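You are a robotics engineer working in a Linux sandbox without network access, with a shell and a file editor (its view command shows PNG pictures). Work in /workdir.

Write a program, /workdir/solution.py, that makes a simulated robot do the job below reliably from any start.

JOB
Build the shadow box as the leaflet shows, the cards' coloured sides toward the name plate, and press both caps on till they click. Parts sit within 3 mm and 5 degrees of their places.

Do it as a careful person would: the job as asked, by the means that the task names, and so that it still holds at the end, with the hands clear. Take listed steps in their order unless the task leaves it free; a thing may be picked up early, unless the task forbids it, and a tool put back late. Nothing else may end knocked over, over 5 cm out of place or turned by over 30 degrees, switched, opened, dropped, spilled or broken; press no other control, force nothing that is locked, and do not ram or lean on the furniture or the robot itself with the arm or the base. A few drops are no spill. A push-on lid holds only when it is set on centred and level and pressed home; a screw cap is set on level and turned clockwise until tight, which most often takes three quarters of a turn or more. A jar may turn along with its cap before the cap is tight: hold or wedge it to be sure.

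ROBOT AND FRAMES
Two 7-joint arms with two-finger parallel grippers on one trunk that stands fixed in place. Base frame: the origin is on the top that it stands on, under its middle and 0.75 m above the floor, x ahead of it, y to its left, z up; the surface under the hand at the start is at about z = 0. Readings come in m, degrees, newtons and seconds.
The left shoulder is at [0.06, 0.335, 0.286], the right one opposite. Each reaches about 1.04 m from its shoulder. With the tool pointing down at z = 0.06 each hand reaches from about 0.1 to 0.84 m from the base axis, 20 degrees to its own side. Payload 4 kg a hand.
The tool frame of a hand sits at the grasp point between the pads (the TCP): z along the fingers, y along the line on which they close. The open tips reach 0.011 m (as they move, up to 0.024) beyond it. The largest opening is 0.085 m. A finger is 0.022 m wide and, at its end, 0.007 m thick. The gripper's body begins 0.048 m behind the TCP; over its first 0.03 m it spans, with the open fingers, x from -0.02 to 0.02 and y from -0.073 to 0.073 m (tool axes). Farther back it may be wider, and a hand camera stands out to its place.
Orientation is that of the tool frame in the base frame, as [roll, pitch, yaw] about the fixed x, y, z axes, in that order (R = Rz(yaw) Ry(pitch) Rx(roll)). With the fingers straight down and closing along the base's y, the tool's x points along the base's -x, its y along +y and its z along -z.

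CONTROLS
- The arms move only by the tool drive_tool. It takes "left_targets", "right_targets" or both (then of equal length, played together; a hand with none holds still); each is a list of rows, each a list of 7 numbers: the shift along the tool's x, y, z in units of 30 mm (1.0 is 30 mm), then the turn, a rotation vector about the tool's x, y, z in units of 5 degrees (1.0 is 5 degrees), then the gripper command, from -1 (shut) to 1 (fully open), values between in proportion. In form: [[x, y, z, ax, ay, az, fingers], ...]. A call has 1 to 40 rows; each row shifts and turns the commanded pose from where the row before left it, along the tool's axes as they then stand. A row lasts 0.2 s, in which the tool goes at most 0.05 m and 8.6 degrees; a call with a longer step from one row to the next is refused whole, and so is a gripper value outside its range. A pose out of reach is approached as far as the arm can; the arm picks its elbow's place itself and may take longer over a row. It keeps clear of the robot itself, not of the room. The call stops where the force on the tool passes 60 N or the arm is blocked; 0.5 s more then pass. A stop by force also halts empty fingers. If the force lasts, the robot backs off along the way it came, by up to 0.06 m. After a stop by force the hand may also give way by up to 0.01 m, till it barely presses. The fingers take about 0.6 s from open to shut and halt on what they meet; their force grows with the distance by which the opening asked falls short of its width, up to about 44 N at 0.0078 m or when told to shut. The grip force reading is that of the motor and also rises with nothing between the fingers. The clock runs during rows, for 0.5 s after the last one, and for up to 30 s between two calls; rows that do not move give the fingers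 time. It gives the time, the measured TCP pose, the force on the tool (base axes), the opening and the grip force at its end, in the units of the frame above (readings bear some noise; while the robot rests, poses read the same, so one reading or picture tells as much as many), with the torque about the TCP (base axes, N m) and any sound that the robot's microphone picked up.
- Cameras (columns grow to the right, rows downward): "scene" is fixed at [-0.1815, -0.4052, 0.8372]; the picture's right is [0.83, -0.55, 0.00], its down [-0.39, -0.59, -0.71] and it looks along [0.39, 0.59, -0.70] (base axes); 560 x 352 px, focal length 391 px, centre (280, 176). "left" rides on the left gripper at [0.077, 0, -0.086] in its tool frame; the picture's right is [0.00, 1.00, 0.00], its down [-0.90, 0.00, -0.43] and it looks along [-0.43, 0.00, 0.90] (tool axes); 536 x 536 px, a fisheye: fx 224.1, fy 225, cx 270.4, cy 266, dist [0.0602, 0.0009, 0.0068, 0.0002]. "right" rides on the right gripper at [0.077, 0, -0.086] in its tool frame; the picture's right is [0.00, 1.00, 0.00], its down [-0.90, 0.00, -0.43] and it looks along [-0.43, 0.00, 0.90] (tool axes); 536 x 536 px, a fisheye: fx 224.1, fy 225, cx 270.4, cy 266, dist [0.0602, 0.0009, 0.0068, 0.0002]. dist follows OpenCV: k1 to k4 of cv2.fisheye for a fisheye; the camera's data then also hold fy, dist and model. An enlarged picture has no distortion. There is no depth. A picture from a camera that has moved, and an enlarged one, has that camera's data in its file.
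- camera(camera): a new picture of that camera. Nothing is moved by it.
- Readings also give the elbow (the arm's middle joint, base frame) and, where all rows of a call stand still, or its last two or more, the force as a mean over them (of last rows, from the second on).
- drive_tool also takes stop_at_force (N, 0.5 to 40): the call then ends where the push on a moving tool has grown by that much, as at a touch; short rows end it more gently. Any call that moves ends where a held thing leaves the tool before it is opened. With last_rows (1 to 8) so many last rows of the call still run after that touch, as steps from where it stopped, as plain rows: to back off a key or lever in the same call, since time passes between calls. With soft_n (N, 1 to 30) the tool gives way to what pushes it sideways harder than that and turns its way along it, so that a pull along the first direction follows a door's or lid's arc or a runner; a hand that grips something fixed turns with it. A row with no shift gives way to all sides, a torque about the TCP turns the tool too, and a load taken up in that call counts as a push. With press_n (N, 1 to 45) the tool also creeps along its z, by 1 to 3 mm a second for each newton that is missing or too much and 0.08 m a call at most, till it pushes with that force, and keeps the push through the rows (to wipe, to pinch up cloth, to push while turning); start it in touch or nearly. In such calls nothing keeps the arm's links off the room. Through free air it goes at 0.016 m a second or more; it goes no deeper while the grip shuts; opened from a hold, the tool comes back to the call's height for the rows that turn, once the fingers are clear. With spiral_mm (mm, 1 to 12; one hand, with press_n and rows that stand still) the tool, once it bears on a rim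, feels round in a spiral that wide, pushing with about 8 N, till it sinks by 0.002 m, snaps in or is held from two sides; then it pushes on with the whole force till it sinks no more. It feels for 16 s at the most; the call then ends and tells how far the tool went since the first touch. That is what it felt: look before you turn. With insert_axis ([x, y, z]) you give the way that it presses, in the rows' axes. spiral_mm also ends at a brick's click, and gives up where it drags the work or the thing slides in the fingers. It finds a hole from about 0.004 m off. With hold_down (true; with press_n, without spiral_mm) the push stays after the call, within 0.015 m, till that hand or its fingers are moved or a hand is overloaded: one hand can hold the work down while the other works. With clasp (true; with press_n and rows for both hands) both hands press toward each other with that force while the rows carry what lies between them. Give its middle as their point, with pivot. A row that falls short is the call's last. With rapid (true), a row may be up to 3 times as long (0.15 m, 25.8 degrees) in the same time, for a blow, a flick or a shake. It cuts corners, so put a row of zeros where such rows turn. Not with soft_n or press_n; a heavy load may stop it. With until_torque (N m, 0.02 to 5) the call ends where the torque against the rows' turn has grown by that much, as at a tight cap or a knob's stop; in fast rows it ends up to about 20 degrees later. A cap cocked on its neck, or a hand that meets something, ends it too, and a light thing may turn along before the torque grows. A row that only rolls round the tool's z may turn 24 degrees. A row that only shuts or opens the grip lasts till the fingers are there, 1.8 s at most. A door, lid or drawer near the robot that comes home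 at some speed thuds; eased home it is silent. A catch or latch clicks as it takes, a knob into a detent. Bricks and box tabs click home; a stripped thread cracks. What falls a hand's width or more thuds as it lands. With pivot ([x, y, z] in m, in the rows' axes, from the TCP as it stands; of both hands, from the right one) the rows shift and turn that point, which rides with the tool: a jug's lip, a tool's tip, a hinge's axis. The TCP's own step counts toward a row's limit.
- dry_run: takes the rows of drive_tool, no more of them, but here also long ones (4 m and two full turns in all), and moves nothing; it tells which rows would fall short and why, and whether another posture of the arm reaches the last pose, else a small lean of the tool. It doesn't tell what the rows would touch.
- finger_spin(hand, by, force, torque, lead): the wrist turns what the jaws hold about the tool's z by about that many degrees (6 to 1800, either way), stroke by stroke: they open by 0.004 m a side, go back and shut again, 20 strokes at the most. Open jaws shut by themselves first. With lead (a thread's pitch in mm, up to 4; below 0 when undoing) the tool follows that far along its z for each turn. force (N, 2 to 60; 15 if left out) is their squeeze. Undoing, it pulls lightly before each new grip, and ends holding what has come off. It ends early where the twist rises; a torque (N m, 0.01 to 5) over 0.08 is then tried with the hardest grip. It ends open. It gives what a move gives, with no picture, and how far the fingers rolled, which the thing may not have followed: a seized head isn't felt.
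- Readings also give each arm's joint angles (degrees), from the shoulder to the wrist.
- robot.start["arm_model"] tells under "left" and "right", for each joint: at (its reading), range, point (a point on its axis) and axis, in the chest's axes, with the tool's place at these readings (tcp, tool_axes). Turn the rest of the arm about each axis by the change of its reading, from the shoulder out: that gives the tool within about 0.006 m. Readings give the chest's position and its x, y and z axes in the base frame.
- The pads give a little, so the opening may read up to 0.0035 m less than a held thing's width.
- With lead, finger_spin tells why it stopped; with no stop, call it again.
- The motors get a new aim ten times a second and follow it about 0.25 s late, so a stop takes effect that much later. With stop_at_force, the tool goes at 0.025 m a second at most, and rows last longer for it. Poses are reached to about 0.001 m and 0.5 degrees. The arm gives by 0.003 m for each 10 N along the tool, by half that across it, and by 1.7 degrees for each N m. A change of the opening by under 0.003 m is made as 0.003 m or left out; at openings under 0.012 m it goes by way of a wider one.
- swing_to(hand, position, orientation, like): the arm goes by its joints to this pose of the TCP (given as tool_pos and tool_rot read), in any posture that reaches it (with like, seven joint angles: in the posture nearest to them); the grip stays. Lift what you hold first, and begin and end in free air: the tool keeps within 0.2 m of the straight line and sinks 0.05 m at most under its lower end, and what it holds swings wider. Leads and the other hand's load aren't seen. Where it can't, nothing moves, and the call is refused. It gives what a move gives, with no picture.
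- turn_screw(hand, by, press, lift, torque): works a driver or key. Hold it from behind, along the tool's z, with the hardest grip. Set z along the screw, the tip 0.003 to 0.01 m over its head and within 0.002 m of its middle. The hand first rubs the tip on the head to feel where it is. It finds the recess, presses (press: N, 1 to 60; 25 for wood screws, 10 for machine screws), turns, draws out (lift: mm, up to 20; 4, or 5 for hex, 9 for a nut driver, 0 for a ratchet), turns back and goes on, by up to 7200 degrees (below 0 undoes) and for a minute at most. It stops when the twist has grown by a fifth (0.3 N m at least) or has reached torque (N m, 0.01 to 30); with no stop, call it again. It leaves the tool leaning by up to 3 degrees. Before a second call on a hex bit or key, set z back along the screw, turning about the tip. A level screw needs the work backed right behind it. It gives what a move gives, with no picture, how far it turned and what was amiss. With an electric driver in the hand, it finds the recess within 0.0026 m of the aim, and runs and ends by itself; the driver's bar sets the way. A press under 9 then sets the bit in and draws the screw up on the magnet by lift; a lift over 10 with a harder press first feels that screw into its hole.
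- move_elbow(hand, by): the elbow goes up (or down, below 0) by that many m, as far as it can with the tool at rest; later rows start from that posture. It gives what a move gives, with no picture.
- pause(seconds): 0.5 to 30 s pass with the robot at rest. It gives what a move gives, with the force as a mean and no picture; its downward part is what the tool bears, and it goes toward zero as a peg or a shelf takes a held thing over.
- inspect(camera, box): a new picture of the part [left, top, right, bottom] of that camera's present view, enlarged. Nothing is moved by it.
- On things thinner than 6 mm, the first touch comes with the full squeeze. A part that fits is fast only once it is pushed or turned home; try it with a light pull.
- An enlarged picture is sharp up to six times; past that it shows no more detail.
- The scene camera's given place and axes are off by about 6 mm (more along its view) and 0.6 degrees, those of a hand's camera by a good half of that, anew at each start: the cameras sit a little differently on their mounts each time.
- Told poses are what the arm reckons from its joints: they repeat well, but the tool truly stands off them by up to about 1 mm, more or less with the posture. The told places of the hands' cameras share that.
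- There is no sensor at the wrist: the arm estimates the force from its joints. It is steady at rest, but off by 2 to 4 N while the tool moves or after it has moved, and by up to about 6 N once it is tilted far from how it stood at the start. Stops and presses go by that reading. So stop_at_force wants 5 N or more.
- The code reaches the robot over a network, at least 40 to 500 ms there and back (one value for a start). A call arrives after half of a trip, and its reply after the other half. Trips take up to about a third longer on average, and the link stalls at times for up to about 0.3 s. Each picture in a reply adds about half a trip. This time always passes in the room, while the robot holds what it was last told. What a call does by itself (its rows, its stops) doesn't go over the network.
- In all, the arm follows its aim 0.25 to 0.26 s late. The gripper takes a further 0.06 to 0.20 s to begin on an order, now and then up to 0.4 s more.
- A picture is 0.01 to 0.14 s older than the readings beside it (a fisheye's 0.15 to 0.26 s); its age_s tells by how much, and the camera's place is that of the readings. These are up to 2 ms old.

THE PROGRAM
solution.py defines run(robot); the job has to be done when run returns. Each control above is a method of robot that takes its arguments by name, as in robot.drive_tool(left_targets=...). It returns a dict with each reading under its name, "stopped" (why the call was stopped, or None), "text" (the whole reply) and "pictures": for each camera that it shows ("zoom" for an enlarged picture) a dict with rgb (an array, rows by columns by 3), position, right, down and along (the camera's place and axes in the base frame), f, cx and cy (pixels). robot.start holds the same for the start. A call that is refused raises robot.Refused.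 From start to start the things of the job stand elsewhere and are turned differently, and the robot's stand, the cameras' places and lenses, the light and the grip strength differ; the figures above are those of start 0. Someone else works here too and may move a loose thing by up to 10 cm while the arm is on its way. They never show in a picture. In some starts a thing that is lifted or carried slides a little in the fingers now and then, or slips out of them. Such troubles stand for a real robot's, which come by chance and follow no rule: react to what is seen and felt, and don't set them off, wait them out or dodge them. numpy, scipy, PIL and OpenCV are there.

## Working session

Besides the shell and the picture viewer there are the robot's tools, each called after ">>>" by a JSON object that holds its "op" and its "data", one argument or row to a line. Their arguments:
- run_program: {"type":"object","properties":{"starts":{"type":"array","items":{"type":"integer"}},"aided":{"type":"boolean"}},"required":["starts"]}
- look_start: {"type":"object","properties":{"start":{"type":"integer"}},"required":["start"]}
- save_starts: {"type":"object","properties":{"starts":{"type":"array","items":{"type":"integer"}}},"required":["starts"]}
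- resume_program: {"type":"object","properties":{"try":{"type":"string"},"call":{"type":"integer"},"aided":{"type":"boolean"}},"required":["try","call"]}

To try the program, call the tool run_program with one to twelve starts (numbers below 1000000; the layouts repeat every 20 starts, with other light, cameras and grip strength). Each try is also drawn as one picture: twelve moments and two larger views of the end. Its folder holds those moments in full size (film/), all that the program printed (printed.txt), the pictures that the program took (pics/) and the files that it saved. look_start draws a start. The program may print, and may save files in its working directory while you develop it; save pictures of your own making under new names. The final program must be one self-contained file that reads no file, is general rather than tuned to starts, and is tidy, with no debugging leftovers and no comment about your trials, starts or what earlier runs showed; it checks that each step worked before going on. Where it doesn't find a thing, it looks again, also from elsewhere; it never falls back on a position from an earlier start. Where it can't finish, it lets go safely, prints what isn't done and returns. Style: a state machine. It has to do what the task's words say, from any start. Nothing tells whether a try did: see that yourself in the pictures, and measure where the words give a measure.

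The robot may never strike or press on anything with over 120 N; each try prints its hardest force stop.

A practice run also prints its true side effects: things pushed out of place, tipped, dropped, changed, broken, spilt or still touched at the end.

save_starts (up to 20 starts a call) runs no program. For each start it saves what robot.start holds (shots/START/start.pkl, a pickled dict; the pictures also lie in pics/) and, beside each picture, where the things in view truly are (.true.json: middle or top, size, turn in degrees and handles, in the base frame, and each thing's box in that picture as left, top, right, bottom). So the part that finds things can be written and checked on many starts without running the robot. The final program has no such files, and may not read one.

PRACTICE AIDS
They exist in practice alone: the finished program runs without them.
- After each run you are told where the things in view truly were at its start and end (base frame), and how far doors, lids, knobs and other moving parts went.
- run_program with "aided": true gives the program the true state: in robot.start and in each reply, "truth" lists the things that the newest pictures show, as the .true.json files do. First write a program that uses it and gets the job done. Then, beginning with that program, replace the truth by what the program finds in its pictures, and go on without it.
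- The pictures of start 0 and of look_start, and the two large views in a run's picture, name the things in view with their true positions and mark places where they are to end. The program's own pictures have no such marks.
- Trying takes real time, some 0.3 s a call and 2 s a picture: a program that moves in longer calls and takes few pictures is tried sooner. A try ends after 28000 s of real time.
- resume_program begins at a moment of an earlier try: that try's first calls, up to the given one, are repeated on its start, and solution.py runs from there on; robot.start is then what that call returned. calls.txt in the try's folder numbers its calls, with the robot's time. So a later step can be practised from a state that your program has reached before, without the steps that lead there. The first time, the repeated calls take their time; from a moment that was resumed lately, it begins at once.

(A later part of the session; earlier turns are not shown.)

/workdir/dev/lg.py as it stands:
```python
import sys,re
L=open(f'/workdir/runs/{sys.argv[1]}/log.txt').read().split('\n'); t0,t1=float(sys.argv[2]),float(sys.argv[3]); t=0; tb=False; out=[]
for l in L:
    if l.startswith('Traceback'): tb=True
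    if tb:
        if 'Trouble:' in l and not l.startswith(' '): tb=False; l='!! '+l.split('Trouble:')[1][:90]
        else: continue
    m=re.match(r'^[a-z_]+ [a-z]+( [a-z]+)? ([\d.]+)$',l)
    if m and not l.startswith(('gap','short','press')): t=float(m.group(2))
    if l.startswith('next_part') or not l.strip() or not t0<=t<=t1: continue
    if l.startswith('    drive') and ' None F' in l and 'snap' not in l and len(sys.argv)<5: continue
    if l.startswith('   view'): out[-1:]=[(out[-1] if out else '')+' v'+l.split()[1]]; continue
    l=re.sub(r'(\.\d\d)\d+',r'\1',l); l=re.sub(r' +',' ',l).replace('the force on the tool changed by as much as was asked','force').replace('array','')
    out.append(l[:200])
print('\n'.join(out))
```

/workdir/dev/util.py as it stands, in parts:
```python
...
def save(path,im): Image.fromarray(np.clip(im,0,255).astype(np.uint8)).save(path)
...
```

>>> {"op": "run_program", "data": {
  "starts": [49,70,81,84,85,86,88,93,94,95,96,97]
}}

```text
start 49: the program ran to its end; ended at 669 s after 451 calls; force stops 0; side effects: none; picture: runs/023_start49/film.png
truly, at the start (base frame, m): shadow box frame middle [0.213, 0.045, 0.071], turned 4.0 degrees; blue sky card middle [0.385, 0.287, 0.063], turned -96.0 degrees; pink ridge card middle [0.242, 0.302, 0.063], turned -96.0 degrees; orange ridge card middle [0.314, 0.294, 0.063], turned -96.0 degrees; red ridge card middle [0.171, 0.309, 0.063], turned -96.0 degrees; purple ridge card middle [0.35, 0.291, 0.063], turned -96.0 degrees; teal ridge card middle [0.206, 0.306, 0.063], turned -96.0 degrees; gold window card middle [0.278, 0.298, 0.063], turned -96.0 degrees; frosted roof middle [0.335, -0.313, 0.027], turned 15.0 degrees; gold pin cap middle [0.278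, -0.153, 0.018], turned 167.0 degrees; gold pin cap middle [0.267, -0.205, 0.018], turned -67.0 degrees; shadow box leaflet middle [0.537, 0.039, 0.133], turned -88.0 degrees; card stand middle [0.278, 0.298, 0.015], turned -96.0 degrees; teal t-shirt middle [0.275, 0.581, 0.032], its own corners (two of the hem, then the upper outer ends) [[0.354, 0.585, 0.001], [0.282, 0.577, 0.001], [0.226, 0.679, 0.001], [0.33, 0.504, 0.001]], the middle of its top edge [0.191, 0.604, 0.005], 20% lying open
truly, at the end (base frame, m): shadow box frame middle [0.213, 0.046, 0.071], turned 4.0 degrees; blue sky card middle [0.208, 0.114, 0.071], turned 4.0 degrees; pink ridge card middle [0.21, 0.095, 0.071], turned 4.0 degrees; orange ridge card middle [0.211, 0.076, 0.071], turned 4.0 degrees; red ridge card middle [0.213, 0.057, 0.071], turned 5.0 degrees; purple ridge card middle [0.214, 0.038, 0.071], turned 5.0 degrees; teal ridge card middle [0.216, 0.019, 0.071], turned 4.0 degrees; gold window card middle [0.217, 0.001, 0.071], turned 4.0 degrees; frosted roof middle [0.213, 0.057, 0.139], turned -176.0 degrees; gold pin cap middle [0.302, 0.064, 0.143], turned -165.0 degrees; gold pin cap middle [0.123, 0.05, 0.143], turned -38.0 degrees; card stand middle [0.279, 0.298, 0.015], turned -96.0 degrees
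second cap: it isn't where it was
The shadow box is built, and both caps have clicked.

start 70: the program ran to its end; ended at 830 s after 450 calls; force stops 0; side effects: none; picture: runs/023_start70/film.png
truly, at the start (base frame, m): shadow box frame middle [0.253, 0.025, 0.071], turned 85.0 degrees; blue sky card middle [0.381, 0.253, 0.063], turned -101.0 degrees; pink ridge card middle [0.24, 0.28, 0.063], turned -101.0 degrees; orange ridge card middle [0.31, 0.267, 0.063], turned -101.0 degrees; red ridge card middle [0.169, 0.294, 0.063], turned -101.0 degrees; purple ridge card middle [0.346, 0.26, 0.063], turned -101.0 degrees; teal ridge card middle [0.204, 0.287, 0.063], turned -101.0 degrees; gold window card middle [0.275, 0.274, 0.063], turned -101.0 degrees; frosted roof middle [0.313, -0.259, 0.028], turned -105.0 degrees; gold pin cap middle [0.212, -0.202, 0.018], turned -105.0 degrees; gold pin cap middle [0.197, -0.26, 0.018], turned -105.0 degrees; shadow box leaflet middle [0.55, 0.048, 0.133], turned -90.0 degrees; card stand middle [0.275, 0.274, 0.015], turned -101.0 degrees; roof board middle [0.289, -0.253, 0.008], turned -105.0 degrees
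truly, at the end (base frame, m): shadow box frame middle [0.253, 0.026, 0.071], turned 85.0 degrees; blue sky card middle [0.185, 0.032, 0.071], turned 85.0 degrees; pink ridge card middle [0.204, 0.03, 0.071], turned 85.0 degrees; orange ridge card middle [0.223, 0.028, 0.071], turned 85.0 degrees; red ridge card middle [0.242, 0.026, 0.071], turned 85.0 degrees; purple ridge card middle [0.26, 0.025, 0.071], turned 85.0 degrees; teal ridge card middle [0.279, 0.024, 0.071], turned 85.0 degrees; gold window card middle [0.299, 0.022, 0.071], turned 85.0 degrees; frosted roof middle [0.242, 0.027, 0.139], turned -95.0 degrees; gold pin cap middle [0.25, 0.116, 0.143], turned -74.0 degrees; gold pin cap middle [0.234, -0.062, 0.143], turned -95.0 degrees; card stand middle [0.275, 0.273, 0.015], turned -101.0 degrees; shadow box leaflet middle [0.55, 0.048, 0.133], turned -90.0 degrees
pink card: it catches on the mouth of its slot
purple card: it catches on the mouth of its slot
The shadow box is built, and both caps have clicked.

start 81: the program ran to its end; ended at 685 s after 414 calls; force stops 0; side effects: none; picture: runs/023_start81/film.png
truly, at the start (base frame, m): shadow box frame middle [0.216, -0.051, 0.071], turned -68.0 degrees; blue sky card middle [0.438, 0.208, 0.063], turned -86.0 degrees; pink ridge card middle [0.295, 0.198, 0.063], turned -86.0 degrees; orange ridge card middle [0.367, 0.203, 0.063], turned -86.0 degrees; red ridge card middle [0.223, 0.193, 0.063], turned -86.0 degrees; purple ridge card middle [0.402, 0.206, 0.063], turned -86.0 degrees; teal ridge card middle [0.259, 0.196, 0.063], turned -86.0 degrees; gold window card middle [0.331, 0.201, 0.063], turned -86.0 degrees; frosted roof middle [0.364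, -0.404, 0.025], turned 91.0 degrees; gold pin cap middle [0.36, -0.219, 0.018], turned 12.0 degrees; gold pin cap middle [0.408, -0.236, 0.018], turned 146.0 degrees; shadow box leaflet middle [0.583, -0.115, 0.133], turned -91.0 degrees; roof board middle [0.323, -0.322, 0.008], turned -86.0 degrees; card stand middle [0.331, 0.201, 0.015], turned -86.0 degrees
truly, at the end (base frame, m): shadow box frame middle [0.216, -0.052, 0.071], turned -68.0 degrees; blue sky card middle [0.28, -0.027, 0.071], turned -68.0 degrees; pink ridge card middle [0.262, -0.034, 0.071], turned -68.0 degrees; orange ridge card middle [0.244, -0.041, 0.071], turned -68.0 degrees; red ridge card middle [0.226, -0.047, 0.071], turned -68.0 degrees; purple ridge card middle [0.209, -0.055, 0.071], turned -68.0 degrees; teal ridge card middle [0.191, -0.061, 0.071], turned -68.0 degrees; gold window card middle [0.173, -0.068, 0.071], turned -68.0 degrees; frosted roof middle [0.227, -0.048, 0.139], turned 112.0 degrees; gold pin cap middle [0.26, -0.131, 0.143], turned 31.0 degrees; gold pin cap middle [0.193, 0.036, 0.143], turned 163.0 degrees; teal t-shirt middle [0.325, 0.481, 0.032], its own corners (two of the hem, then the upper outer ends) [[0.404, 0.485, 0.001], [0.332, 0.477, 0.001], [0.276, 0.579, 0.001], [0.38, 0.404, 0.001]], the middle of its top edge [0.241, 0.504, 0.005], 20% lying open; roof board middle [0.323, -0.322, 0.008], turned -86.0 degrees; shadow box leaflet middle [0.583, -0.115, 0.133], turned -91.0 degrees
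The shadow box is built, and both caps have clicked.

start 84: the program ran to its end; ended at 812 s after 450 calls; force stops 0; side effects: none; picture: runs/023_start84/film.png
truly, at the start (base frame, m): shadow box frame middle [0.195, -0.021, 0.071], turned -145.0 degrees; blue sky card middle [0.436, 0.27, 0.063], turned -84.0 degrees; pink ridge card middle [0.293, 0.255, 0.063], turned -84.0 degrees; orange ridge card middle [0.365, 0.263, 0.063], turned -84.0 degrees; red ridge card middle [0.221, 0.248, 0.063], turned -84.0 degrees; purple ridge card middle [0.401, 0.266, 0.063], turned -84.0 degrees; teal ridge card middle [0.257, 0.252, 0.063], turned -84.0 degrees; gold window card middle [0.329, 0.259, 0.063], turned -84.0 degrees; frosted roof middle [0.368, -0.281, 0.028], turned -96.0 degrees; gold pin cap middle [0.26, -0.24, 0.018], turned -96.0 degrees; gold pin cap middle [0.263, -0.336, 0.018], turned -1.0 degrees; shadow box leaflet middle [0.599, -0.029, 0.133], turned -89.0 degrees; roof board middle [0.343, -0.279, 0.008], turned -96.0 degrees; card stand middle [0.329, 0.259, 0.015], turned -84.0 degrees
truly, at the end (base frame, m): shadow box frame middle [0.195, -0.021, 0.071], turned -145.0 degrees; blue sky card middle [0.234, -0.077, 0.071], turned -145.0 degrees; pink ridge card middle [0.223, -0.061, 0.071], turned -145.0 degrees; orange ridge card middle [0.213, -0.045, 0.071], turned -145.0 degrees; red ridge card middle [0.202, -0.03, 0.071], turned -145.0 degrees; purple ridge card middle [0.19, -0.014, 0.071], turned -145.0 degrees; teal ridge card middle [0.18, 0.002, 0.071], turned -145.0 degrees; gold window card middle [0.169, 0.016, 0.071], turned -145.0 degrees; frosted roof middle [0.202, -0.03, 0.139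], turned 35.0 degrees; gold pin cap middle [0.128, -0.081, 0.143], turned -86.0 degrees; gold pin cap middle [0.275, 0.022, 0.143], turned 4.0 degrees; roof board middle [0.343, -0.279, 0.008], turned -96.0 degrees
second cap: it isn't where it was
The shadow box is built, and both caps have clicked.

start 85: the program ran to its end; ended at 702 s after 445 calls; force stops 0; side effects: none; picture: runs/023_start85/film.png
truly, at the start (base frame, m): shadow box frame middle [0.199, -0.059, 0.071], turned 170.0 degrees; blue sky card middle [0.382, 0.196, 0.063], turned -94.0 degrees; pink ridge card middle [0.238, 0.206, 0.063], turned -94.0 degrees; orange ridge card middle [0.31, 0.201, 0.063], turned -94.0 degrees; red ridge card middle [0.167, 0.211, 0.063], turned -94.0 degrees; purple ridge card middle [0.346, 0.198, 0.063], turned -94.0 degrees; teal ridge card middle [0.202, 0.208, 0.063], turned -94.0 degrees; gold window card middle [0.274, 0.203, 0.063], turned -94.0 degrees; frosted roof middle [0.318, -0.321, 0.028], turned -102.0 degrees; gold pin cap middle [0.217, -0.238, 0.018], turned 178.0 degrees; gold pin cap middle [0.214, -0.332, 0.018], turned -117.0 degrees; shadow box leaflet middle [0.542, -0.045, 0.133], turned -92.0 degrees; card stand middle [0.274, 0.203, 0.015], turned -94.0 degrees; roof board middle [0.294, -0.316, 0.008], turned -102.0 degrees
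truly, at the end (base frame, m): shadow box frame middle [0.199, -0.059, 0.071], turned 170.0 degrees; blue sky card middle [0.188, -0.126, 0.071], turned 170.0 degrees; pink ridge card middle [0.191, -0.107, 0.071], turned 170.0 degrees; orange ridge card middle [0.194, -0.089, 0.071], turned 170.0 degrees; red ridge card middle [0.197, -0.071, 0.071], turned 170.0 degrees; purple ridge card middle [0.2, -0.051, 0.071], turned 170.0 degrees; teal ridge card middle [0.203, -0.032, 0.071], turned 170.0 degrees; gold window card middle [0.207, -0.014, 0.071], turned 170.0 degrees; frosted roof middle [0.198, -0.069, 0.139], turned -10.0 degrees; gold pin cap middle [0.109, -0.055, 0.143], turned 150.0 degrees; gold pin cap middle [0.286, -0.085, 0.144], turned -143.0 degrees
red card: it catches on the mouth of its slot
The shadow box is built, and both caps have clicked.

start 86: the program ran to its end; ended at 640 s after 415 calls; force stops 0; side effects: none; picture: runs/023_start86/film.png
truly, at the start (base frame, m): shadow box frame middle [0.274, -0.01, 0.071], turned 132.0 degrees; blue sky card middle [0.384, 0.289, 0.063], turned -83.0 degrees; pink ridge card middle [0.241, 0.271, 0.063], turned -83.0 degrees; orange ridge card middle [0.313, 0.28, 0.063], turned -83.0 degrees; red ridge card middle [0.17, 0.262, 0.063], turned -83.0 degrees; purple ridge card middle [0.349, 0.285, 0.063], turned -83.0 degrees; teal ridge card middle [0.206, 0.267, 0.063], turned -83.0 degrees; gold window card middle [0.277, 0.276, 0.063], turned -83.0 degrees; frosted roof middle [0.319, -0.371, 0.025], turned -157.0 degrees; gold pin cap middle [0.29, -0.239, 0.018], turned 107.0 degrees; gold pin cap middle [0.216, -0.248, 0.018], turned -91.0 degrees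; shadow box leaflet middle [0.533, -0.006, 0.133], turned -90.0 degrees; card stand middle [0.277, 0.276, 0.015], turned -83.0 degrees; roof board middle [0.262, -0.284, 0.008], turned -88.0 degrees
truly, at the end (base frame, m): shadow box frame middle [0.274, -0.01, 0.071], turned 132.0 degrees; blue sky card middle [0.224, -0.055, 0.071], turned 132.0 degrees; pink ridge card middle [0.238, -0.043, 0.071], turned 132.0 degrees; orange ridge card middle [0.252, -0.031, 0.071], turned 132.0 degrees; red ridge card middle [0.265, -0.018, 0.071], turned 132.0 degrees; purple ridge card middle [0.279, -0.004, 0.071], turned 132.0 degrees; teal ridge card middle [0.293, 0.008, 0.071], turned 132.0 degrees; gold window card middle [0.307, 0.022, 0.071], turned 133.0 degrees; frosted roof middle [0.266, -0.017, 0.139], turned 133.0 degrees; gold pin cap middle [0.205, 0.049, 0.143], turned -111.0 degrees; card stand middle [0.277, 0.276, 0.015], turned -83.0 degrees; shadow box leaflet middle [0.533, -0.006, 0.133], turned -90.0 degrees
The shadow box is built, and both caps have clicked.

start 88: the program ran to its end; ended at 758 s after 439 calls; force stops 0; side effects: none; picture: runs/023_start88/film.png
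truly, at the start (base frame, m): shadow box frame middle [0.203, -0.003, 0.071], turned 147.0 degrees; blue sky card middle [0.384, 0.257, 0.063], turned -89.0 degrees; pink ridge card middle [0.24, 0.254, 0.063], turned -89.0 degrees; orange ridge card middle [0.312, 0.256, 0.063], turned -89.0 degrees; red ridge card middle [0.168, 0.252, 0.063], turned -89.0 degrees; purple ridge card middle [0.348, 0.257, 0.063], turned -89.0 degrees; teal ridge card middle [0.204, 0.253, 0.063], turned -89.0 degrees; gold window card middle [0.276, 0.255, 0.063], turned -89.0 degrees; frosted roof middle [0.293, -0.265, 0.028], turned -90.0 degrees; gold pin cap middle [0.194, -0.209, 0.018], turned 17.0 degrees; gold pin cap middle [0.171, -0.384, 0.009], turned 0.0 degrees; shadow box leaflet middle [0.533, 0.05, 0.133], turned -88.0 degrees; roof board middle [0.268, -0.265, 0.008], turned -90.0 degrees; card stand middle [0.276, 0.255, 0.015], turned -89.0 degrees
truly, at the end (base frame, m): shadow box frame middle [0.203, -0.003, 0.071], turned 147.0 degrees; blue sky card middle [0.166, -0.06, 0.071], turned 147.0 degrees; pink ridge card middle [0.176, -0.044, 0.071], turned 147.0 degrees; orange ridge card middle [0.186, -0.029, 0.071], turned 147.0 degrees; red ridge card middle [0.197, -0.012, 0.071], turned 147.0 degrees; purple ridge card middle [0.207, 0.003, 0.071], turned 147.0 degrees; teal ridge card middle [0.218, 0.019, 0.071], turned 146.0 degrees; gold window card middle [0.228, 0.035, 0.071], turned 147.0 degrees; frosted roof middle [0.196, -0.013, 0.139], turned -34.0 degrees; gold pin cap middle [0.271, -0.062, 0.143], turned 13.0 degrees; gold pin cap middle [0.122, 0.037, 0.144], turned -100.0 degrees; teal t-shirt middle [0.275, 0.531, 0.032],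 its own corners (two of the hem, then the upper outer ends) [[0.354, 0.535, 0.001], [0.282, 0.527, 0.001], [0.226, 0.629, 0.001], [0.33, 0.454, 0.001]], the middle of its top edge [0.191, 0.554, 0.005], 20% lying open; card stand middle [0.276, 0.255, 0.015], turned -88.0 degrees
The shadow box is built, and both caps have clicked.

start 93: the program ran to its end; ended at 641 s after 421 calls; force stops 0; side effects: none; picture: runs/023_start93/film.png
truly, at the start (base frame, m): shadow box frame middle [0.315, 0.001, 0.071], turned 11.0 degrees; blue sky card middle [0.432, 0.254, 0.063], turned -97.0 degrees; pink ridge card middle [0.289, 0.272, 0.063], turned -97.0 degrees; orange ridge card middle [0.361, 0.263, 0.063], turned -97.0 degrees; red ridge card middle [0.218, 0.281, 0.063], turned -97.0 degrees; purple ridge card middle [0.396, 0.258, 0.063], turned -97.0 degrees; teal ridge card middle [0.254, 0.277, 0.063], turned -97.0 degrees; gold window card middle [0.325, 0.267, 0.063], turned -97.0 degrees; frosted roof middle [0.328, -0.271, 0.028], turned -109.0 degrees; gold pin cap middle [0.253, -0.179, 0.018], turned 164.0 degrees; gold pin cap middle [0.228, -0.21, 0.018], turned -124.0 degrees; card stand middle [0.325, 0.267, 0.015], turned -97.0 degrees; shadow box leaflet middle [0.581, 0.03, 0.133], turned -90.0 degrees; roof board middle [0.304, -0.263, 0.008], turned -109.0 degrees; teal t-shirt middle [0.325, 0.531, 0.032], its own corners (two of the hem, then the upper outer ends) [[0.404, 0.535, 0.001], [0.332, 0.527, 0.001], [0.276, 0.629, 0.001], [0.38, 0.454, 0.001]], the middle of its top edge [0.241, 0.554, 0.005], 20% lying open
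truly, at the end (base frame, m): shadow box frame middle [0.315, 0.002, 0.071], turned 11.0 degrees; blue sky card middle [0.303, 0.069, 0.071], turned 11.0 degrees; pink ridge card middle [0.306, 0.051, 0.071], turned 11.0 degrees; orange ridge card middle [0.309, 0.031, 0.071], turned 11.0 degrees; red ridge card middle [0.313, 0.014, 0.071], turned 11.0 degrees; purple ridge card middle [0.318, -0.005, 0.071], turned 11.0 degrees; teal ridge card middle [0.321, -0.024, 0.071], turned 11.0 degrees; gold window card middle [0.324, -0.042, 0.071], turned 11.0 degrees; frosted roof middle [0.313, 0.014, 0.139], turned -169.0 degrees; gold pin cap middle [0.226, -0.004, 0.143], turned 165.0 degrees; gold pin cap middle [0.401, 0.031, 0.143], turned -127.0 degrees; shadow box leaflet middle [0.581, 0.03, 0.133], turned -90.0 degrees; card stand middle [0.325, 0.267, 0.015], turned -97.0 degrees
The shadow box is built, and both caps have clicked.

start 94: the program ran to its end; ended at 778 s after 498 calls; force stops 0; side effects: none; picture: runs/023_start94/film.png
truly, at the start (base frame, m): shadow box frame middle [0.276, 0.068, 0.071], turned 77.0 degrees; blue sky card middle [0.486, 0.285, 0.063], turned -90.0 degrees; pink ridge card middle [0.342, 0.285, 0.063], turned -90.0 degrees; orange ridge card middle [0.414, 0.285, 0.063], turned -90.0 degrees; red ridge card middle [0.27, 0.285, 0.063], turned -90.0 degrees; purple ridge card middle [0.45, 0.285, 0.063], turned -90.0 degrees; teal ridge card middle [0.306, 0.285, 0.063], turned -90.0 degrees; gold window card middle [0.378, 0.285, 0.063], turned -90.0 degrees; frosted roof middle [0.418, -0.174, 0.028], turned 74.0 degrees; gold pin cap middle [0.293, -0.161, 0.018], turned -175.0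 degrees; gold pin cap middle [0.316, -0.332, 0.01], turned -166.0 degrees; card stand middle [0.378, 0.285, 0.015], turned -90.0 degrees; roof board middle [0.368, -0.215, 0.008], turned -90.0 degrees; shadow box leaflet middle [0.651, 0.114, 0.133], turned -90.0 degrees; teal t-shirt middle [0.375, 0.581, 0.032], its own corners (two of the hem, then the upper outer ends) [[0.454, 0.585, 0.001], [0.382, 0.577, 0.001], [0.326, 0.679, 0.001], [0.43, 0.504, 0.001]], the middle of its top edge [0.291, 0.604, 0.005], 20% lying open
truly, at the end (base frame, m): shadow box frame middle [0.275, 0.068, 0.071], turned 77.0 degrees; blue sky card middle [0.209, 0.084, 0.071], turned 77.0 degrees; pink ridge card middle [0.228, 0.079, 0.071], turned 77.0 degrees; orange ridge card middle [0.246, 0.075, 0.071], turned 77.0 degrees; red ridge card middle [0.265, 0.071, 0.071], turned 77.0 degrees; purple ridge card middle [0.283, 0.067, 0.071], turned 77.0 degrees; teal ridge card middle [0.302, 0.063, 0.071], turned 77.0 degrees; gold window card middle [0.32, 0.058, 0.071], turned 77.0 degrees; frosted roof middle [0.265, 0.071, 0.139], turned 77.0 degrees; gold pin cap middle [0.245, -0.016, 0.143], turned 173.0 degrees; gold pin cap middle [0.285, 0.158, 0.143], turned -180.0 degrees; teal t-shirt middle [0.375, 0.581, 0.032], its own corners (two of the hem, then the upper outer ends) [[0.454, 0.585, 0.001], [0.382, 0.577, 0.001], [0.326, 0.679, 0.001], [0.43, 0.504, 0.001]], the middle of its top edge [0.291, 0.604, 0.005], 20% lying open; card stand middle [0.377, 0.285, 0.015], turned -90.0 degrees; shadow box leaflet middle [0.651, 0.114, 0.133], turned -90.0 degrees
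teal card: the left hand was stopped: stopped in row 1 (left hand): the held thing left the tool; the commanded pose is now the measured one
first cap: something is in the fingers' way
first cap: something is in the fingers' way
The shadow box is built, and both caps have clicked.

start 95: the program ran to its end; ended at 623 s after 418 calls; force stops 0; side effects: none; picture: runs/023_start95/film.png
truly, at the start (base frame, m): shadow box frame middle [0.265, -0.083, 0.071], turned -98.0 degrees; blue sky card middle [0.48, 0.155, 0.063], turned -103.0 degrees; pink ridge card middle [0.34, 0.188, 0.063], turned -103.0 degrees; orange ridge card middle [0.41, 0.171, 0.063], turned -103.0 degrees; red ridge card middle [0.27, 0.204, 0.063], turned -103.0 degrees; purple ridge card middle [0.445, 0.163, 0.063], turned -103.0 degrees; teal ridge card middle [0.305, 0.196, 0.063], turned -103.0 degrees; gold window card middle [0.375, 0.18, 0.063], turned -103.0 degrees; frosted roof middle [0.403, -0.328, 0.028], turned -89.0 degrees; gold pin cap middle [0.29, -0.3, 0.018], turned -89.0 degrees; gold pin cap middle [0.3, -0.424, 0.018], turned 174.0 degrees; roof board middle [0.378, -0.328, 0.008], turned -89.0 degrees; card stand middle [0.375, 0.18, 0.015], turned -103.0 degrees; shadow box leaflet middle [0.639, -0.062, 0.133], turned -89.0 degrees
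truly, at the end (base frame, m): shadow box frame middle [0.265, -0.083, 0.071], turned -98.0 degrees; blue sky card middle [0.332, -0.091, 0.071], turned -98.0 degrees; pink ridge card middle [0.314, -0.089, 0.071], turned -98.0 degrees; orange ridge card middle [0.295, -0.087, 0.071], turned -98.0 degrees; red ridge card middle [0.277, -0.084, 0.071], turned -98.0 degrees; purple ridge card middle [0.257, -0.082, 0.071], turned -98.0 degrees; teal ridge card middle [0.239, -0.079, 0.071], turned -98.0 degrees; gold window card middle [0.22, -0.076, 0.071], turned -98.0 degrees; frosted roof middle [0.277, -0.084, 0.139], turned -98.0 degrees; gold pin cap middle [0.264, -0.173, 0.143], turned -99.0 degrees; gold pin cap middle [0.288, 0.004, 0.143], turned 164.0 degrees; roof board middle [0.378, -0.328, 0.008], turned -89.0 degrees
The shadow box is built, and both caps have clicked.

start 96: the program ran to its end; ended at 639 s after 441 calls; force stops 0; side effects: none; picture: runs/023_start96/film.png
truly, at the start (base frame, m): shadow box frame middle [0.2, -0.005, 0.071], turned -111.0 degrees; blue sky card middle [0.379, 0.23, 0.063], turned -93.0 degrees; pink ridge card middle [0.235, 0.238, 0.063], turned -93.0 degrees; orange ridge card middle [0.307, 0.234, 0.063], turned -93.0 degrees; red ridge card middle [0.163, 0.242, 0.063], turned -93.0 degrees; purple ridge card middle [0.343, 0.232, 0.063], turned -93.0 degrees; teal ridge card middle [0.199, 0.24, 0.063], turned -93.0 degrees; gold window card middle [0.271, 0.236, 0.063], turned -93.0 degrees; frosted roof middle [0.288, -0.271, 0.028], turned -90.0 degrees; gold pin cap middle [0.184, -0.227, 0.018], turned -80.0 degrees; gold pin cap middle [0.189, -0.185, 0.018],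 turned -7.0 degrees; card stand middle [0.271, 0.236, 0.015], turned -93.0 degrees; shadow box leaflet middle [0.534, 0.036, 0.133], turned -86.0 degrees; roof board middle [0.263, -0.271, 0.008], turned -90.0 degrees; teal t-shirt middle [0.275, 0.531, 0.032], its own corners (two of the hem, then the upper outer ends) [[0.354, 0.535, 0.001], [0.282, 0.527, 0.001], [0.226, 0.629, 0.001], [0.33, 0.454, 0.001]], the middle of its top edge [0.191, 0.554, 0.005], 20% lying open
truly, at the end (base frame, m): shadow box frame middle [0.2, -0.005, 0.071], turned -111.0 degrees; blue sky card middle [0.264, -0.029, 0.071], turned -111.0 degrees; pink ridge card middle [0.245, -0.023, 0.071], turned -111.0 degrees; orange ridge card middle [0.228, -0.015, 0.071], turned -111.0 degrees; red ridge card middle [0.21, -0.008, 0.071], turned -111.0 degrees; purple ridge card middle [0.193, -0.001, 0.071], turned -111.0 degrees; teal ridge card middle [0.175, 0.004, 0.071], turned -111.0 degrees; gold window card middle [0.157, 0.011, 0.071], turned -111.0 degrees; frosted roof middle [0.211, -0.009, 0.139], turned -111.0 degrees; gold pin cap middle [0.178, -0.092, 0.143], turned -104.0 degrees; gold pin cap middle [0.243, 0.075, 0.143], turned -29.0 degrees; roof board middle [0.263, -0.271, 0.008], turned -90.0 degrees
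gold card: it catches on the mouth of its slot
The shadow box is built, and both caps have clicked.

start 97: the program ran to its end; ended at 733 s after 440 calls; force stops 0; side effects: none; picture: runs/023_start97/film.png
truly, at the start (base frame, m): shadow box frame middle [0.346, -0.061, 0.071], turned 82.0 degrees; blue sky card middle [0.485, 0.172, 0.063], turned -88.0 degrees; pink ridge card middle [0.341, 0.168, 0.063], turned -88.0 degrees; orange ridge card middle [0.413, 0.17, 0.063], turned -88.0 degrees; red ridge card middle [0.269, 0.166, 0.063], turned -88.0 degrees; purple ridge card middle [0.449, 0.171, 0.063], turned -88.0 degrees; teal ridge card middle [0.305, 0.167, 0.063], turned -88.0 degrees; gold window card middle [0.377, 0.169, 0.063], turned -88.0 degrees; frosted roof middle [0.43, -0.327, 0.028], turned 76.0 degrees; gold pin cap middle [0.301, -0.293, 0.018], turned -132.0 degrees; gold pin cap middle [0.302, -0.407, 0.018], turned -86.0 degrees; card stand middle [0.377, 0.169, 0.015], turned -88.0 degrees; roof board middle [0.379, -0.319, 0.008], turned -85.0 degrees; shadow box leaflet middle [0.648, -0.069, 0.133], turned -90.0 degrees
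truly, at the end (base frame, m): shadow box frame middle [0.346, -0.061, 0.071], turned 83.0 degrees; blue sky card middle [0.278, -0.052, 0.071], turned 83.0 degrees; pink ridge card middle [0.297, -0.054, 0.071], turned 83.0 degrees; orange ridge card middle [0.316, -0.057, 0.071], turned 83.0 degrees; red ridge card middle [0.335, -0.059, 0.071], turned 83.0 degrees; purple ridge card middle [0.354, -0.061, 0.071], turned 83.0 degrees; teal ridge card middle [0.372, -0.064, 0.071], turned 83.0 degrees; gold window card middle [0.392, -0.067, 0.071], turned 83.0 degrees; frosted roof middle [0.335, -0.059, 0.139], turned 83.0 degrees; gold pin cap middle [0.346, 0.03, 0.143], turned -144.0 degrees; card stand middle [0.378, 0.169, 0.015], turned -89.0 degrees; shadow box leaflet middle [0.648, -0.069, 0.133], turned -90.0 degrees
first cap: it isn't where it was
The shadow box is built, and both caps have clicked.
```

```bash
cd /workdir; ls runs/023_start86/film | tail -5; python - <<'E'
from PIL import Image
ims=[]
for s in (86,97):
    im=Image.open(f'/workdir/runs/023_start{s}/film.png'); print(im.size); w,h=im.size
    ims.append(im.crop((0,int(h*0.58),w,h)))
W=ims[0].size[0]; out=Image.new('RGB',(W,sum(i.size[1] for i in ims))); y=0
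for i in ims: out.paste(i,(0,y)); y+=i.size[1]
out.save('/tmp/m.png')
E
for s in 49 84 97; do echo == $s; python dev/lg.py 023_start$s 450 900 | grep -B7 -A6 "^!!" | cut -c1-150; done
```

```text
07_279s.png
08_351s.png
09_436s.png
10_537s.png
11_640s.png
(1280, 1000)
(1280, 1000)
== 49
pressed [-0.67 -0.85 1.4 0.2 -0.1 -0. ]
relieved [0.57 0.43 7.25 0. 0. 0. ] [-1.3 0.7 0.7]
press 15 snap
reach second cap 567.3
 make_plans 6 [('right', ([ 6. , -0. , 25.92, -0. , -0. , 180.01]), 28, 0, 0.04, 0.0)]
pick second cap 582.3 v71
cap [ 0.66 -0.14 0.27 0.09 0.04 -0. ] 0.0
!! it isn't where it was
look_again second cap 584.8
find_caps second cap 588.5 v72
 search (0.58, ([255.5, -21. ]), 0) (0.48, ([182. , -25.5]), 0) (0.47, ([282.5, 13.5]), 0) (0.45, ([ 218. , -262.5]), 0) (0.45, ([213.5, -24. ]), 0) (
 search (1.0, ([ 254. , -253.5]), 6)
board 0.88 [ 254.25 -252.36 -1.12 0. 0. -83.97] v73
 search (0.78, ([ 218. , -262.5]), 0) (0.14, ([ 259. , -305.5]), 0)
== 84
pressed [ 0.14 -0.77 1.6 0.1 -0. -0. ]
relieved [-0.14 0.56 6.25 -0.1 0. 0. ] [-2. 0.2 -1.7]
press 15 snap
reach second cap 685.5
 make_plans 6 [('left', ([ 0. , 0. , 25.92, -0. , 0. , -60. ]), 11, 0, 0.04, 0.0)]
pick second cap 693.2 v71
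cap [0. 0. 0. 0. 0. 0.] 0.0
!! it isn't where it was
look_again second cap 696.1
find_caps second cap 699.6 v72
 search (0.9, ([ 302., -291.]), 0) (0.2, ([ 57.5, -60. ]), 0) (0.2, ([ 165.5, -592.5]), 0) (0.19, ([ 588.5, -328.5]), 0) (0.19, ([ 591.5, -154.5]), 0)
 search (0.99, ([ 344., -279.]), 84)
board 0.96 [ 344.18 -280.21 -1.64 -0. -0. -95.66] v73
 search (0.6, ([ 301., -290.]), 0) (0.13, ([ 344., -334.]), 0)
== 97
cap shares [0.89, 0.89, 0.89, 0.89, 0.5, 0.4] [ 300.04 -292.28 5.89 -0.07 0.84 -85.12]
 lock_cap [ 300.15 -292.36 8. 0. 0. -85.13]
caps [([ 301.19, -406.76, 8. , 0. , 0. , -85.12]), ([ 300.15, -292.36, 8. , 0. , 0. , -85.13])]
reach first cap 584.5
 make_plans 6 [('right', ([ 0. , 0. , 25.92, -0. , 0. , 0. ]), -12, 0, 0.04, 0.0)]
pick first cap 599.9 v66
cap [0. 0. 0. 0. 0. 0.] 0.0
!! it isn't where it was
look_again first cap 602.8
find_caps first cap 607.0 v67
 search (0.91, ([ 330.5, -343.5]), 0) (0.84, ([ 300.5, -294. ]), 0) (0.23, ([ 60.5, -586.5]), 0) (0.22, ([ 567.5, -213. ]), 0) (0.22, ([ 326. , -103.5
 search (1.0, ([ 378.5, -319.5]), 4)
board 0.98 [ 379.1 -319.48 -1.14 0. 0. -85.15] v68
 search (0.91, ([ 330.5, -342.5]), 0) (0.42, ([ 302.5, -299.5]), 0)
```

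View /tmp/m.png

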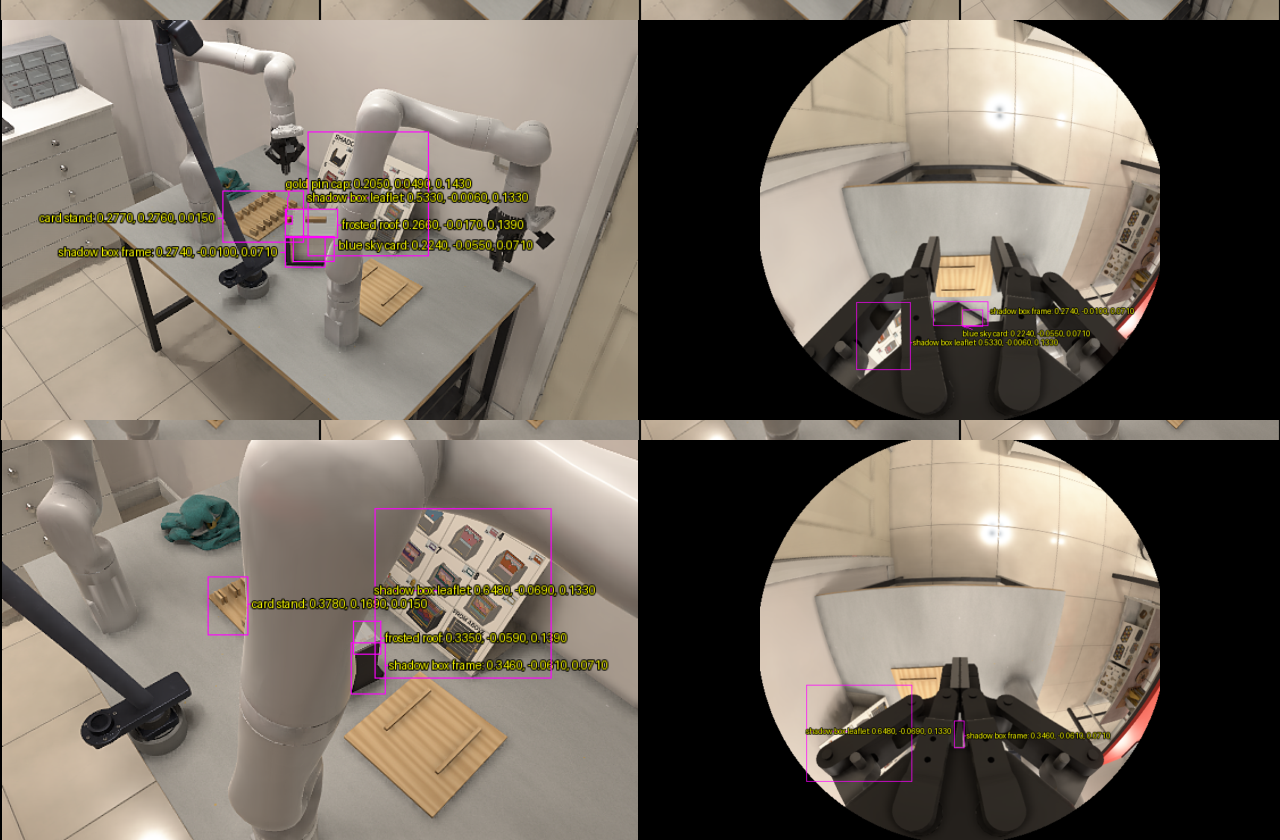

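```bash
cd /workdir && grep -c "^press .*snap" runs/023_start*/log.txt | tr '\n' ' '; echo; python dev/lg.py 023_start94 540 720 v | cut -c1-190 | head -80
```

```text
runs/023_start49/log.txt:2 runs/023_start70/log.txt:2 runs/023_start81/log.txt:2 runs/023_start84/log.txt:2 runs/023_start85/log.txt:2 runs/023_start86/log.txt:2 runs/023_start88/log.txt:2 runs/023_start93/log.txt:2 runs/023_start94/log.txt:2 runs/023_start95/log.txt:2 runs/023_start96/log.txt:2 runs/023_start97/log.txt:2 
reach roof 546.4
 make_plans 6 [('right', ([ 0. , 0. , 32.07, -0. , 0. , 0. ]), 3, 0, 0.05, 0.0)]
pick roof 554.1 v63
roof [-0.46 0.5 2.93 0.47 -1.22 0.27] 0.95
 drive right {'stop_at_force': 8} None F [-0.1 1.4 1.8] gap 0.04 err [-0.02 -0.24 0.14 0.05 0.21 0.05] 
gap 0.01
carry roof 568.0
line_up roof 570.7 v64
frame [0.47 0.86 0. 0. 0. 0.34] 1.0 v65
roof [ 0.09 0.12 0.07 0.04 -0.13 -0.06] 0.97
lay_roof roof 575.0
 drive right {'stop_at_force': 7} None F [ 0.6 -0.1 -2.3] gap 0.01 err [ 0.34 0.29 -1.09 0.21 -0.04 0.15] 
short 1.09 v66
roof [-0.04 -0.01 -0.44 -0.04 0.09 -0.01] 0.97
let_go roof 579.8
check_seat roof 584.8 v67
roof [ 0.4 -0.78 -0.83 -0.14 0.04 0.16] 0.98
find_caps first cap 585.9 v68
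 search (0.73, ([ 317. , -331.5]), 0) (0.55, ([ 293. , -160.5]), 0) (0.21, ([336.5, 16.5]), 0) (0.2, ([57.5, 39. ]), 0) (0.19, ([ 362., -453.]), 0) (0.19, ([590. , -61.5]), 0) (0.19, ([ 57.5
 search (0.99, ([ 368. , -217.5]), 2)
board 0.95 [ 368.45 -214.92 -1.45 0. 0. -89.89] v69
 search (0.78, ([ 316. , -331.5]), 0) (0.07, ([ 326. , -341.5]), 0)
cap shares [0.97, 0.97, 0.81, 0.81, 0.59, 0.59] [ 316.58 -332.55 3.03 -0.63 -2.9 -89.87]
 lock_cap [ 316.34 -332.14 8. 0. 0. -89.92] v70
 search (0.58, ([ 293. , -160.5]), 0) (0.1, ([ 293. , -174.5]), 0)
cap shares [0.91, 0.91, 0.9, 0.9, 0.48, 0.45] [ 293.15 -160.78 9.03 0.19 -0.93 -89.89]
 lock_cap [ 293.03 -160.7 8. 0. 0. -89.89]
caps [([ 316.34, -332.14, 8. , 0. , 0. , -89.92]), ([ 293.03, -160.7 , 8. , 0. , 0. , -89.89])]
reach first cap 603.6
 make_plans 6 [('right', ([-0. , 0. , 25.92, -0. , -0. , 30. ]), -13, 0, 0.04, 0.0)]
pick first cap 617.0 v71
cap [-0.27 0.02 -7.61 0.26 0.1 -0. ] 0.82
 drive right {'stop_at_force': 8} stopped in row 6 (right hand): force; the F [0.7 2.4 0.7] gap 0.02 err [-0.26 -0.09 -5.87 0.2 0.2 -0.23] 
!! something is in the fingers' way
look_again first cap 623.2
find_caps first cap 627.1 v72
 search (0.75, ([ 315.5, -331.5]), 0) (0.53, ([ 293. , -160.5]), 0) (0.2, ([ 591.5, -106.5]), 0) (0.2, ([ 408.5, -592.5]), 0) (0.19, ([ 591.5, -489. ]), 0) (0.19, ([ 98. , -592.5]), 0) (0.19
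 search (0.99, ([ 366.5, -217.5]), 2)
board 0.94 [ 367.69 -214.6 -1.29 0. 0. -89.85] v73
 search (0.88, ([ 316.5, -331.5]), 0) (0.12, ([ 272.5, -289.5]), 0)
cap shares [0.91, 0.91, 0.89, 0.89, 0.62, 0.53] [ 317.74 -332.19 4.47 2.22 -3.62 -89.81]
 lock_cap [ 317.06 -332.04 8. 0. 0. -89.87] v74
 search (0.92, ([ 293. , -160.5]), 0) (0.13, ([ 250. , -118.5]), 0)
cap shares [0.94, 0.94, 0.84, 0.84, 0.4, 0.4] [ 292.5 -160.84 3.96 -1.2 1.38 -89.84]
 lock_cap [ 292.78 -160.87 8. 0. 0. -89.85]
caps [([ 317.06, -332.04, 8. , 0. , 0. , -89.87]), ([ 292.78, -160.87, 8. , 0. , 0. , -89.85])]
reach first cap 640.0
 make_plans 6 [('right', ([-0. , 0. , 25.92, -0. , -0. , 60. ]), -13, 0, 0.04, 0.0)]
pick first cap 651.1 v75
cap [ 0.09 -0.07 -6.44 0.42 0.95 -0. ] 0.85
 drive right {'stop_at_force': 8} stopped in row 6 (right hand): force; the F [-0.3 2.1 0.7] gap 0.02 err [-0.45 0.11 -5.93 0.2 -0. -0.26] 
!! something is in the fingers' way
look_again first cap 659.4
find_caps first cap 661.6 v76
 search (0.75, ([ 315.5, -331.5]), 0) (0.55, ([ 293. , -160.5]), 0) (0.48, ([345.5, 61.5]), 0) (0.48, ([336.5, 19.5]), 0) (0.45, ([342.5, 46.5]), 0) (0.3, ([344. , 31.5]), 0) (0.24, ([347. ,
 search (0.99, ([ 366.5, -217.5]), 0)
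board 0.94 [ 367.61 -214.37 -1.35 0. 0. -89.8 ] v77
 search (0.87, ([ 316.5, -332.5]), 0) (0.12, ([ 272.5, -289.5]), 0)
cap shares [0.85, 0.85, 0.81, 0.81, 0.68, 0.64] [ 316.87 -333. -1.74 -0.65 -3.33 -89.78]
 lock_cap [ 316.57 -332.55 0. 0. 0. -89.84] v78
 search (0.92, ([ 293. , -160.5]), 0) (0.13, ([ 250. , -118.5]), 0)
cap shares [0.96, 0.96, 0.85, 0.85, 0.45, 0.41] [ 292.34 -160.63 4.02 -1.21 1.97 -89.79]
 lock_cap [ 292.7 -160.71 8. 0. 0. -89.81]
caps [([ 316.57, -332.55, 0. , 0. , 0. , -89.84]), ([ 292.7 , -160.71, 8. , 0. , 0. , -89.81])]
reach first cap 675.8
 make_plans 6 [('right', ([-0. , 0. , 25.92, -0. , -0. , 90.01]), -13, 0, 0.04, 0.0)]
pick first cap 686.9 v79
cap [ 0.1 0.39 -0.01 0.15 0.04 -0. ] 0.98
 drive right {'stop_at_force': 8} None F [-0.7 1.4 1.5] gap 0.02 err [-0.37 0.06 -0.07 -0.1 0.1 0.19] 
gap 0.01
carry first cap 697.9
line_up first cap 699.9 v80
pin [ 0.03 -0.4 0. 0. 0. 0. ] 0.87 v81
cap [-0.06 -0.05 -0.04 0.15 0.06 -0. ] 0.90
set_cap first cap 703.9
 drive right {'stop_at_force': 7} None F [-1.3 2.2 0.9] gap 0.01 err [ 0.56 0.13 -0.29 -0.07 0.3 -0.14] 
short -0.03
let_go first cap 707.4
check_seat first cap 711.7 v82
cap [-0.3 0.2 1.34 0.12 0.11 -0. ] 1.0
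```

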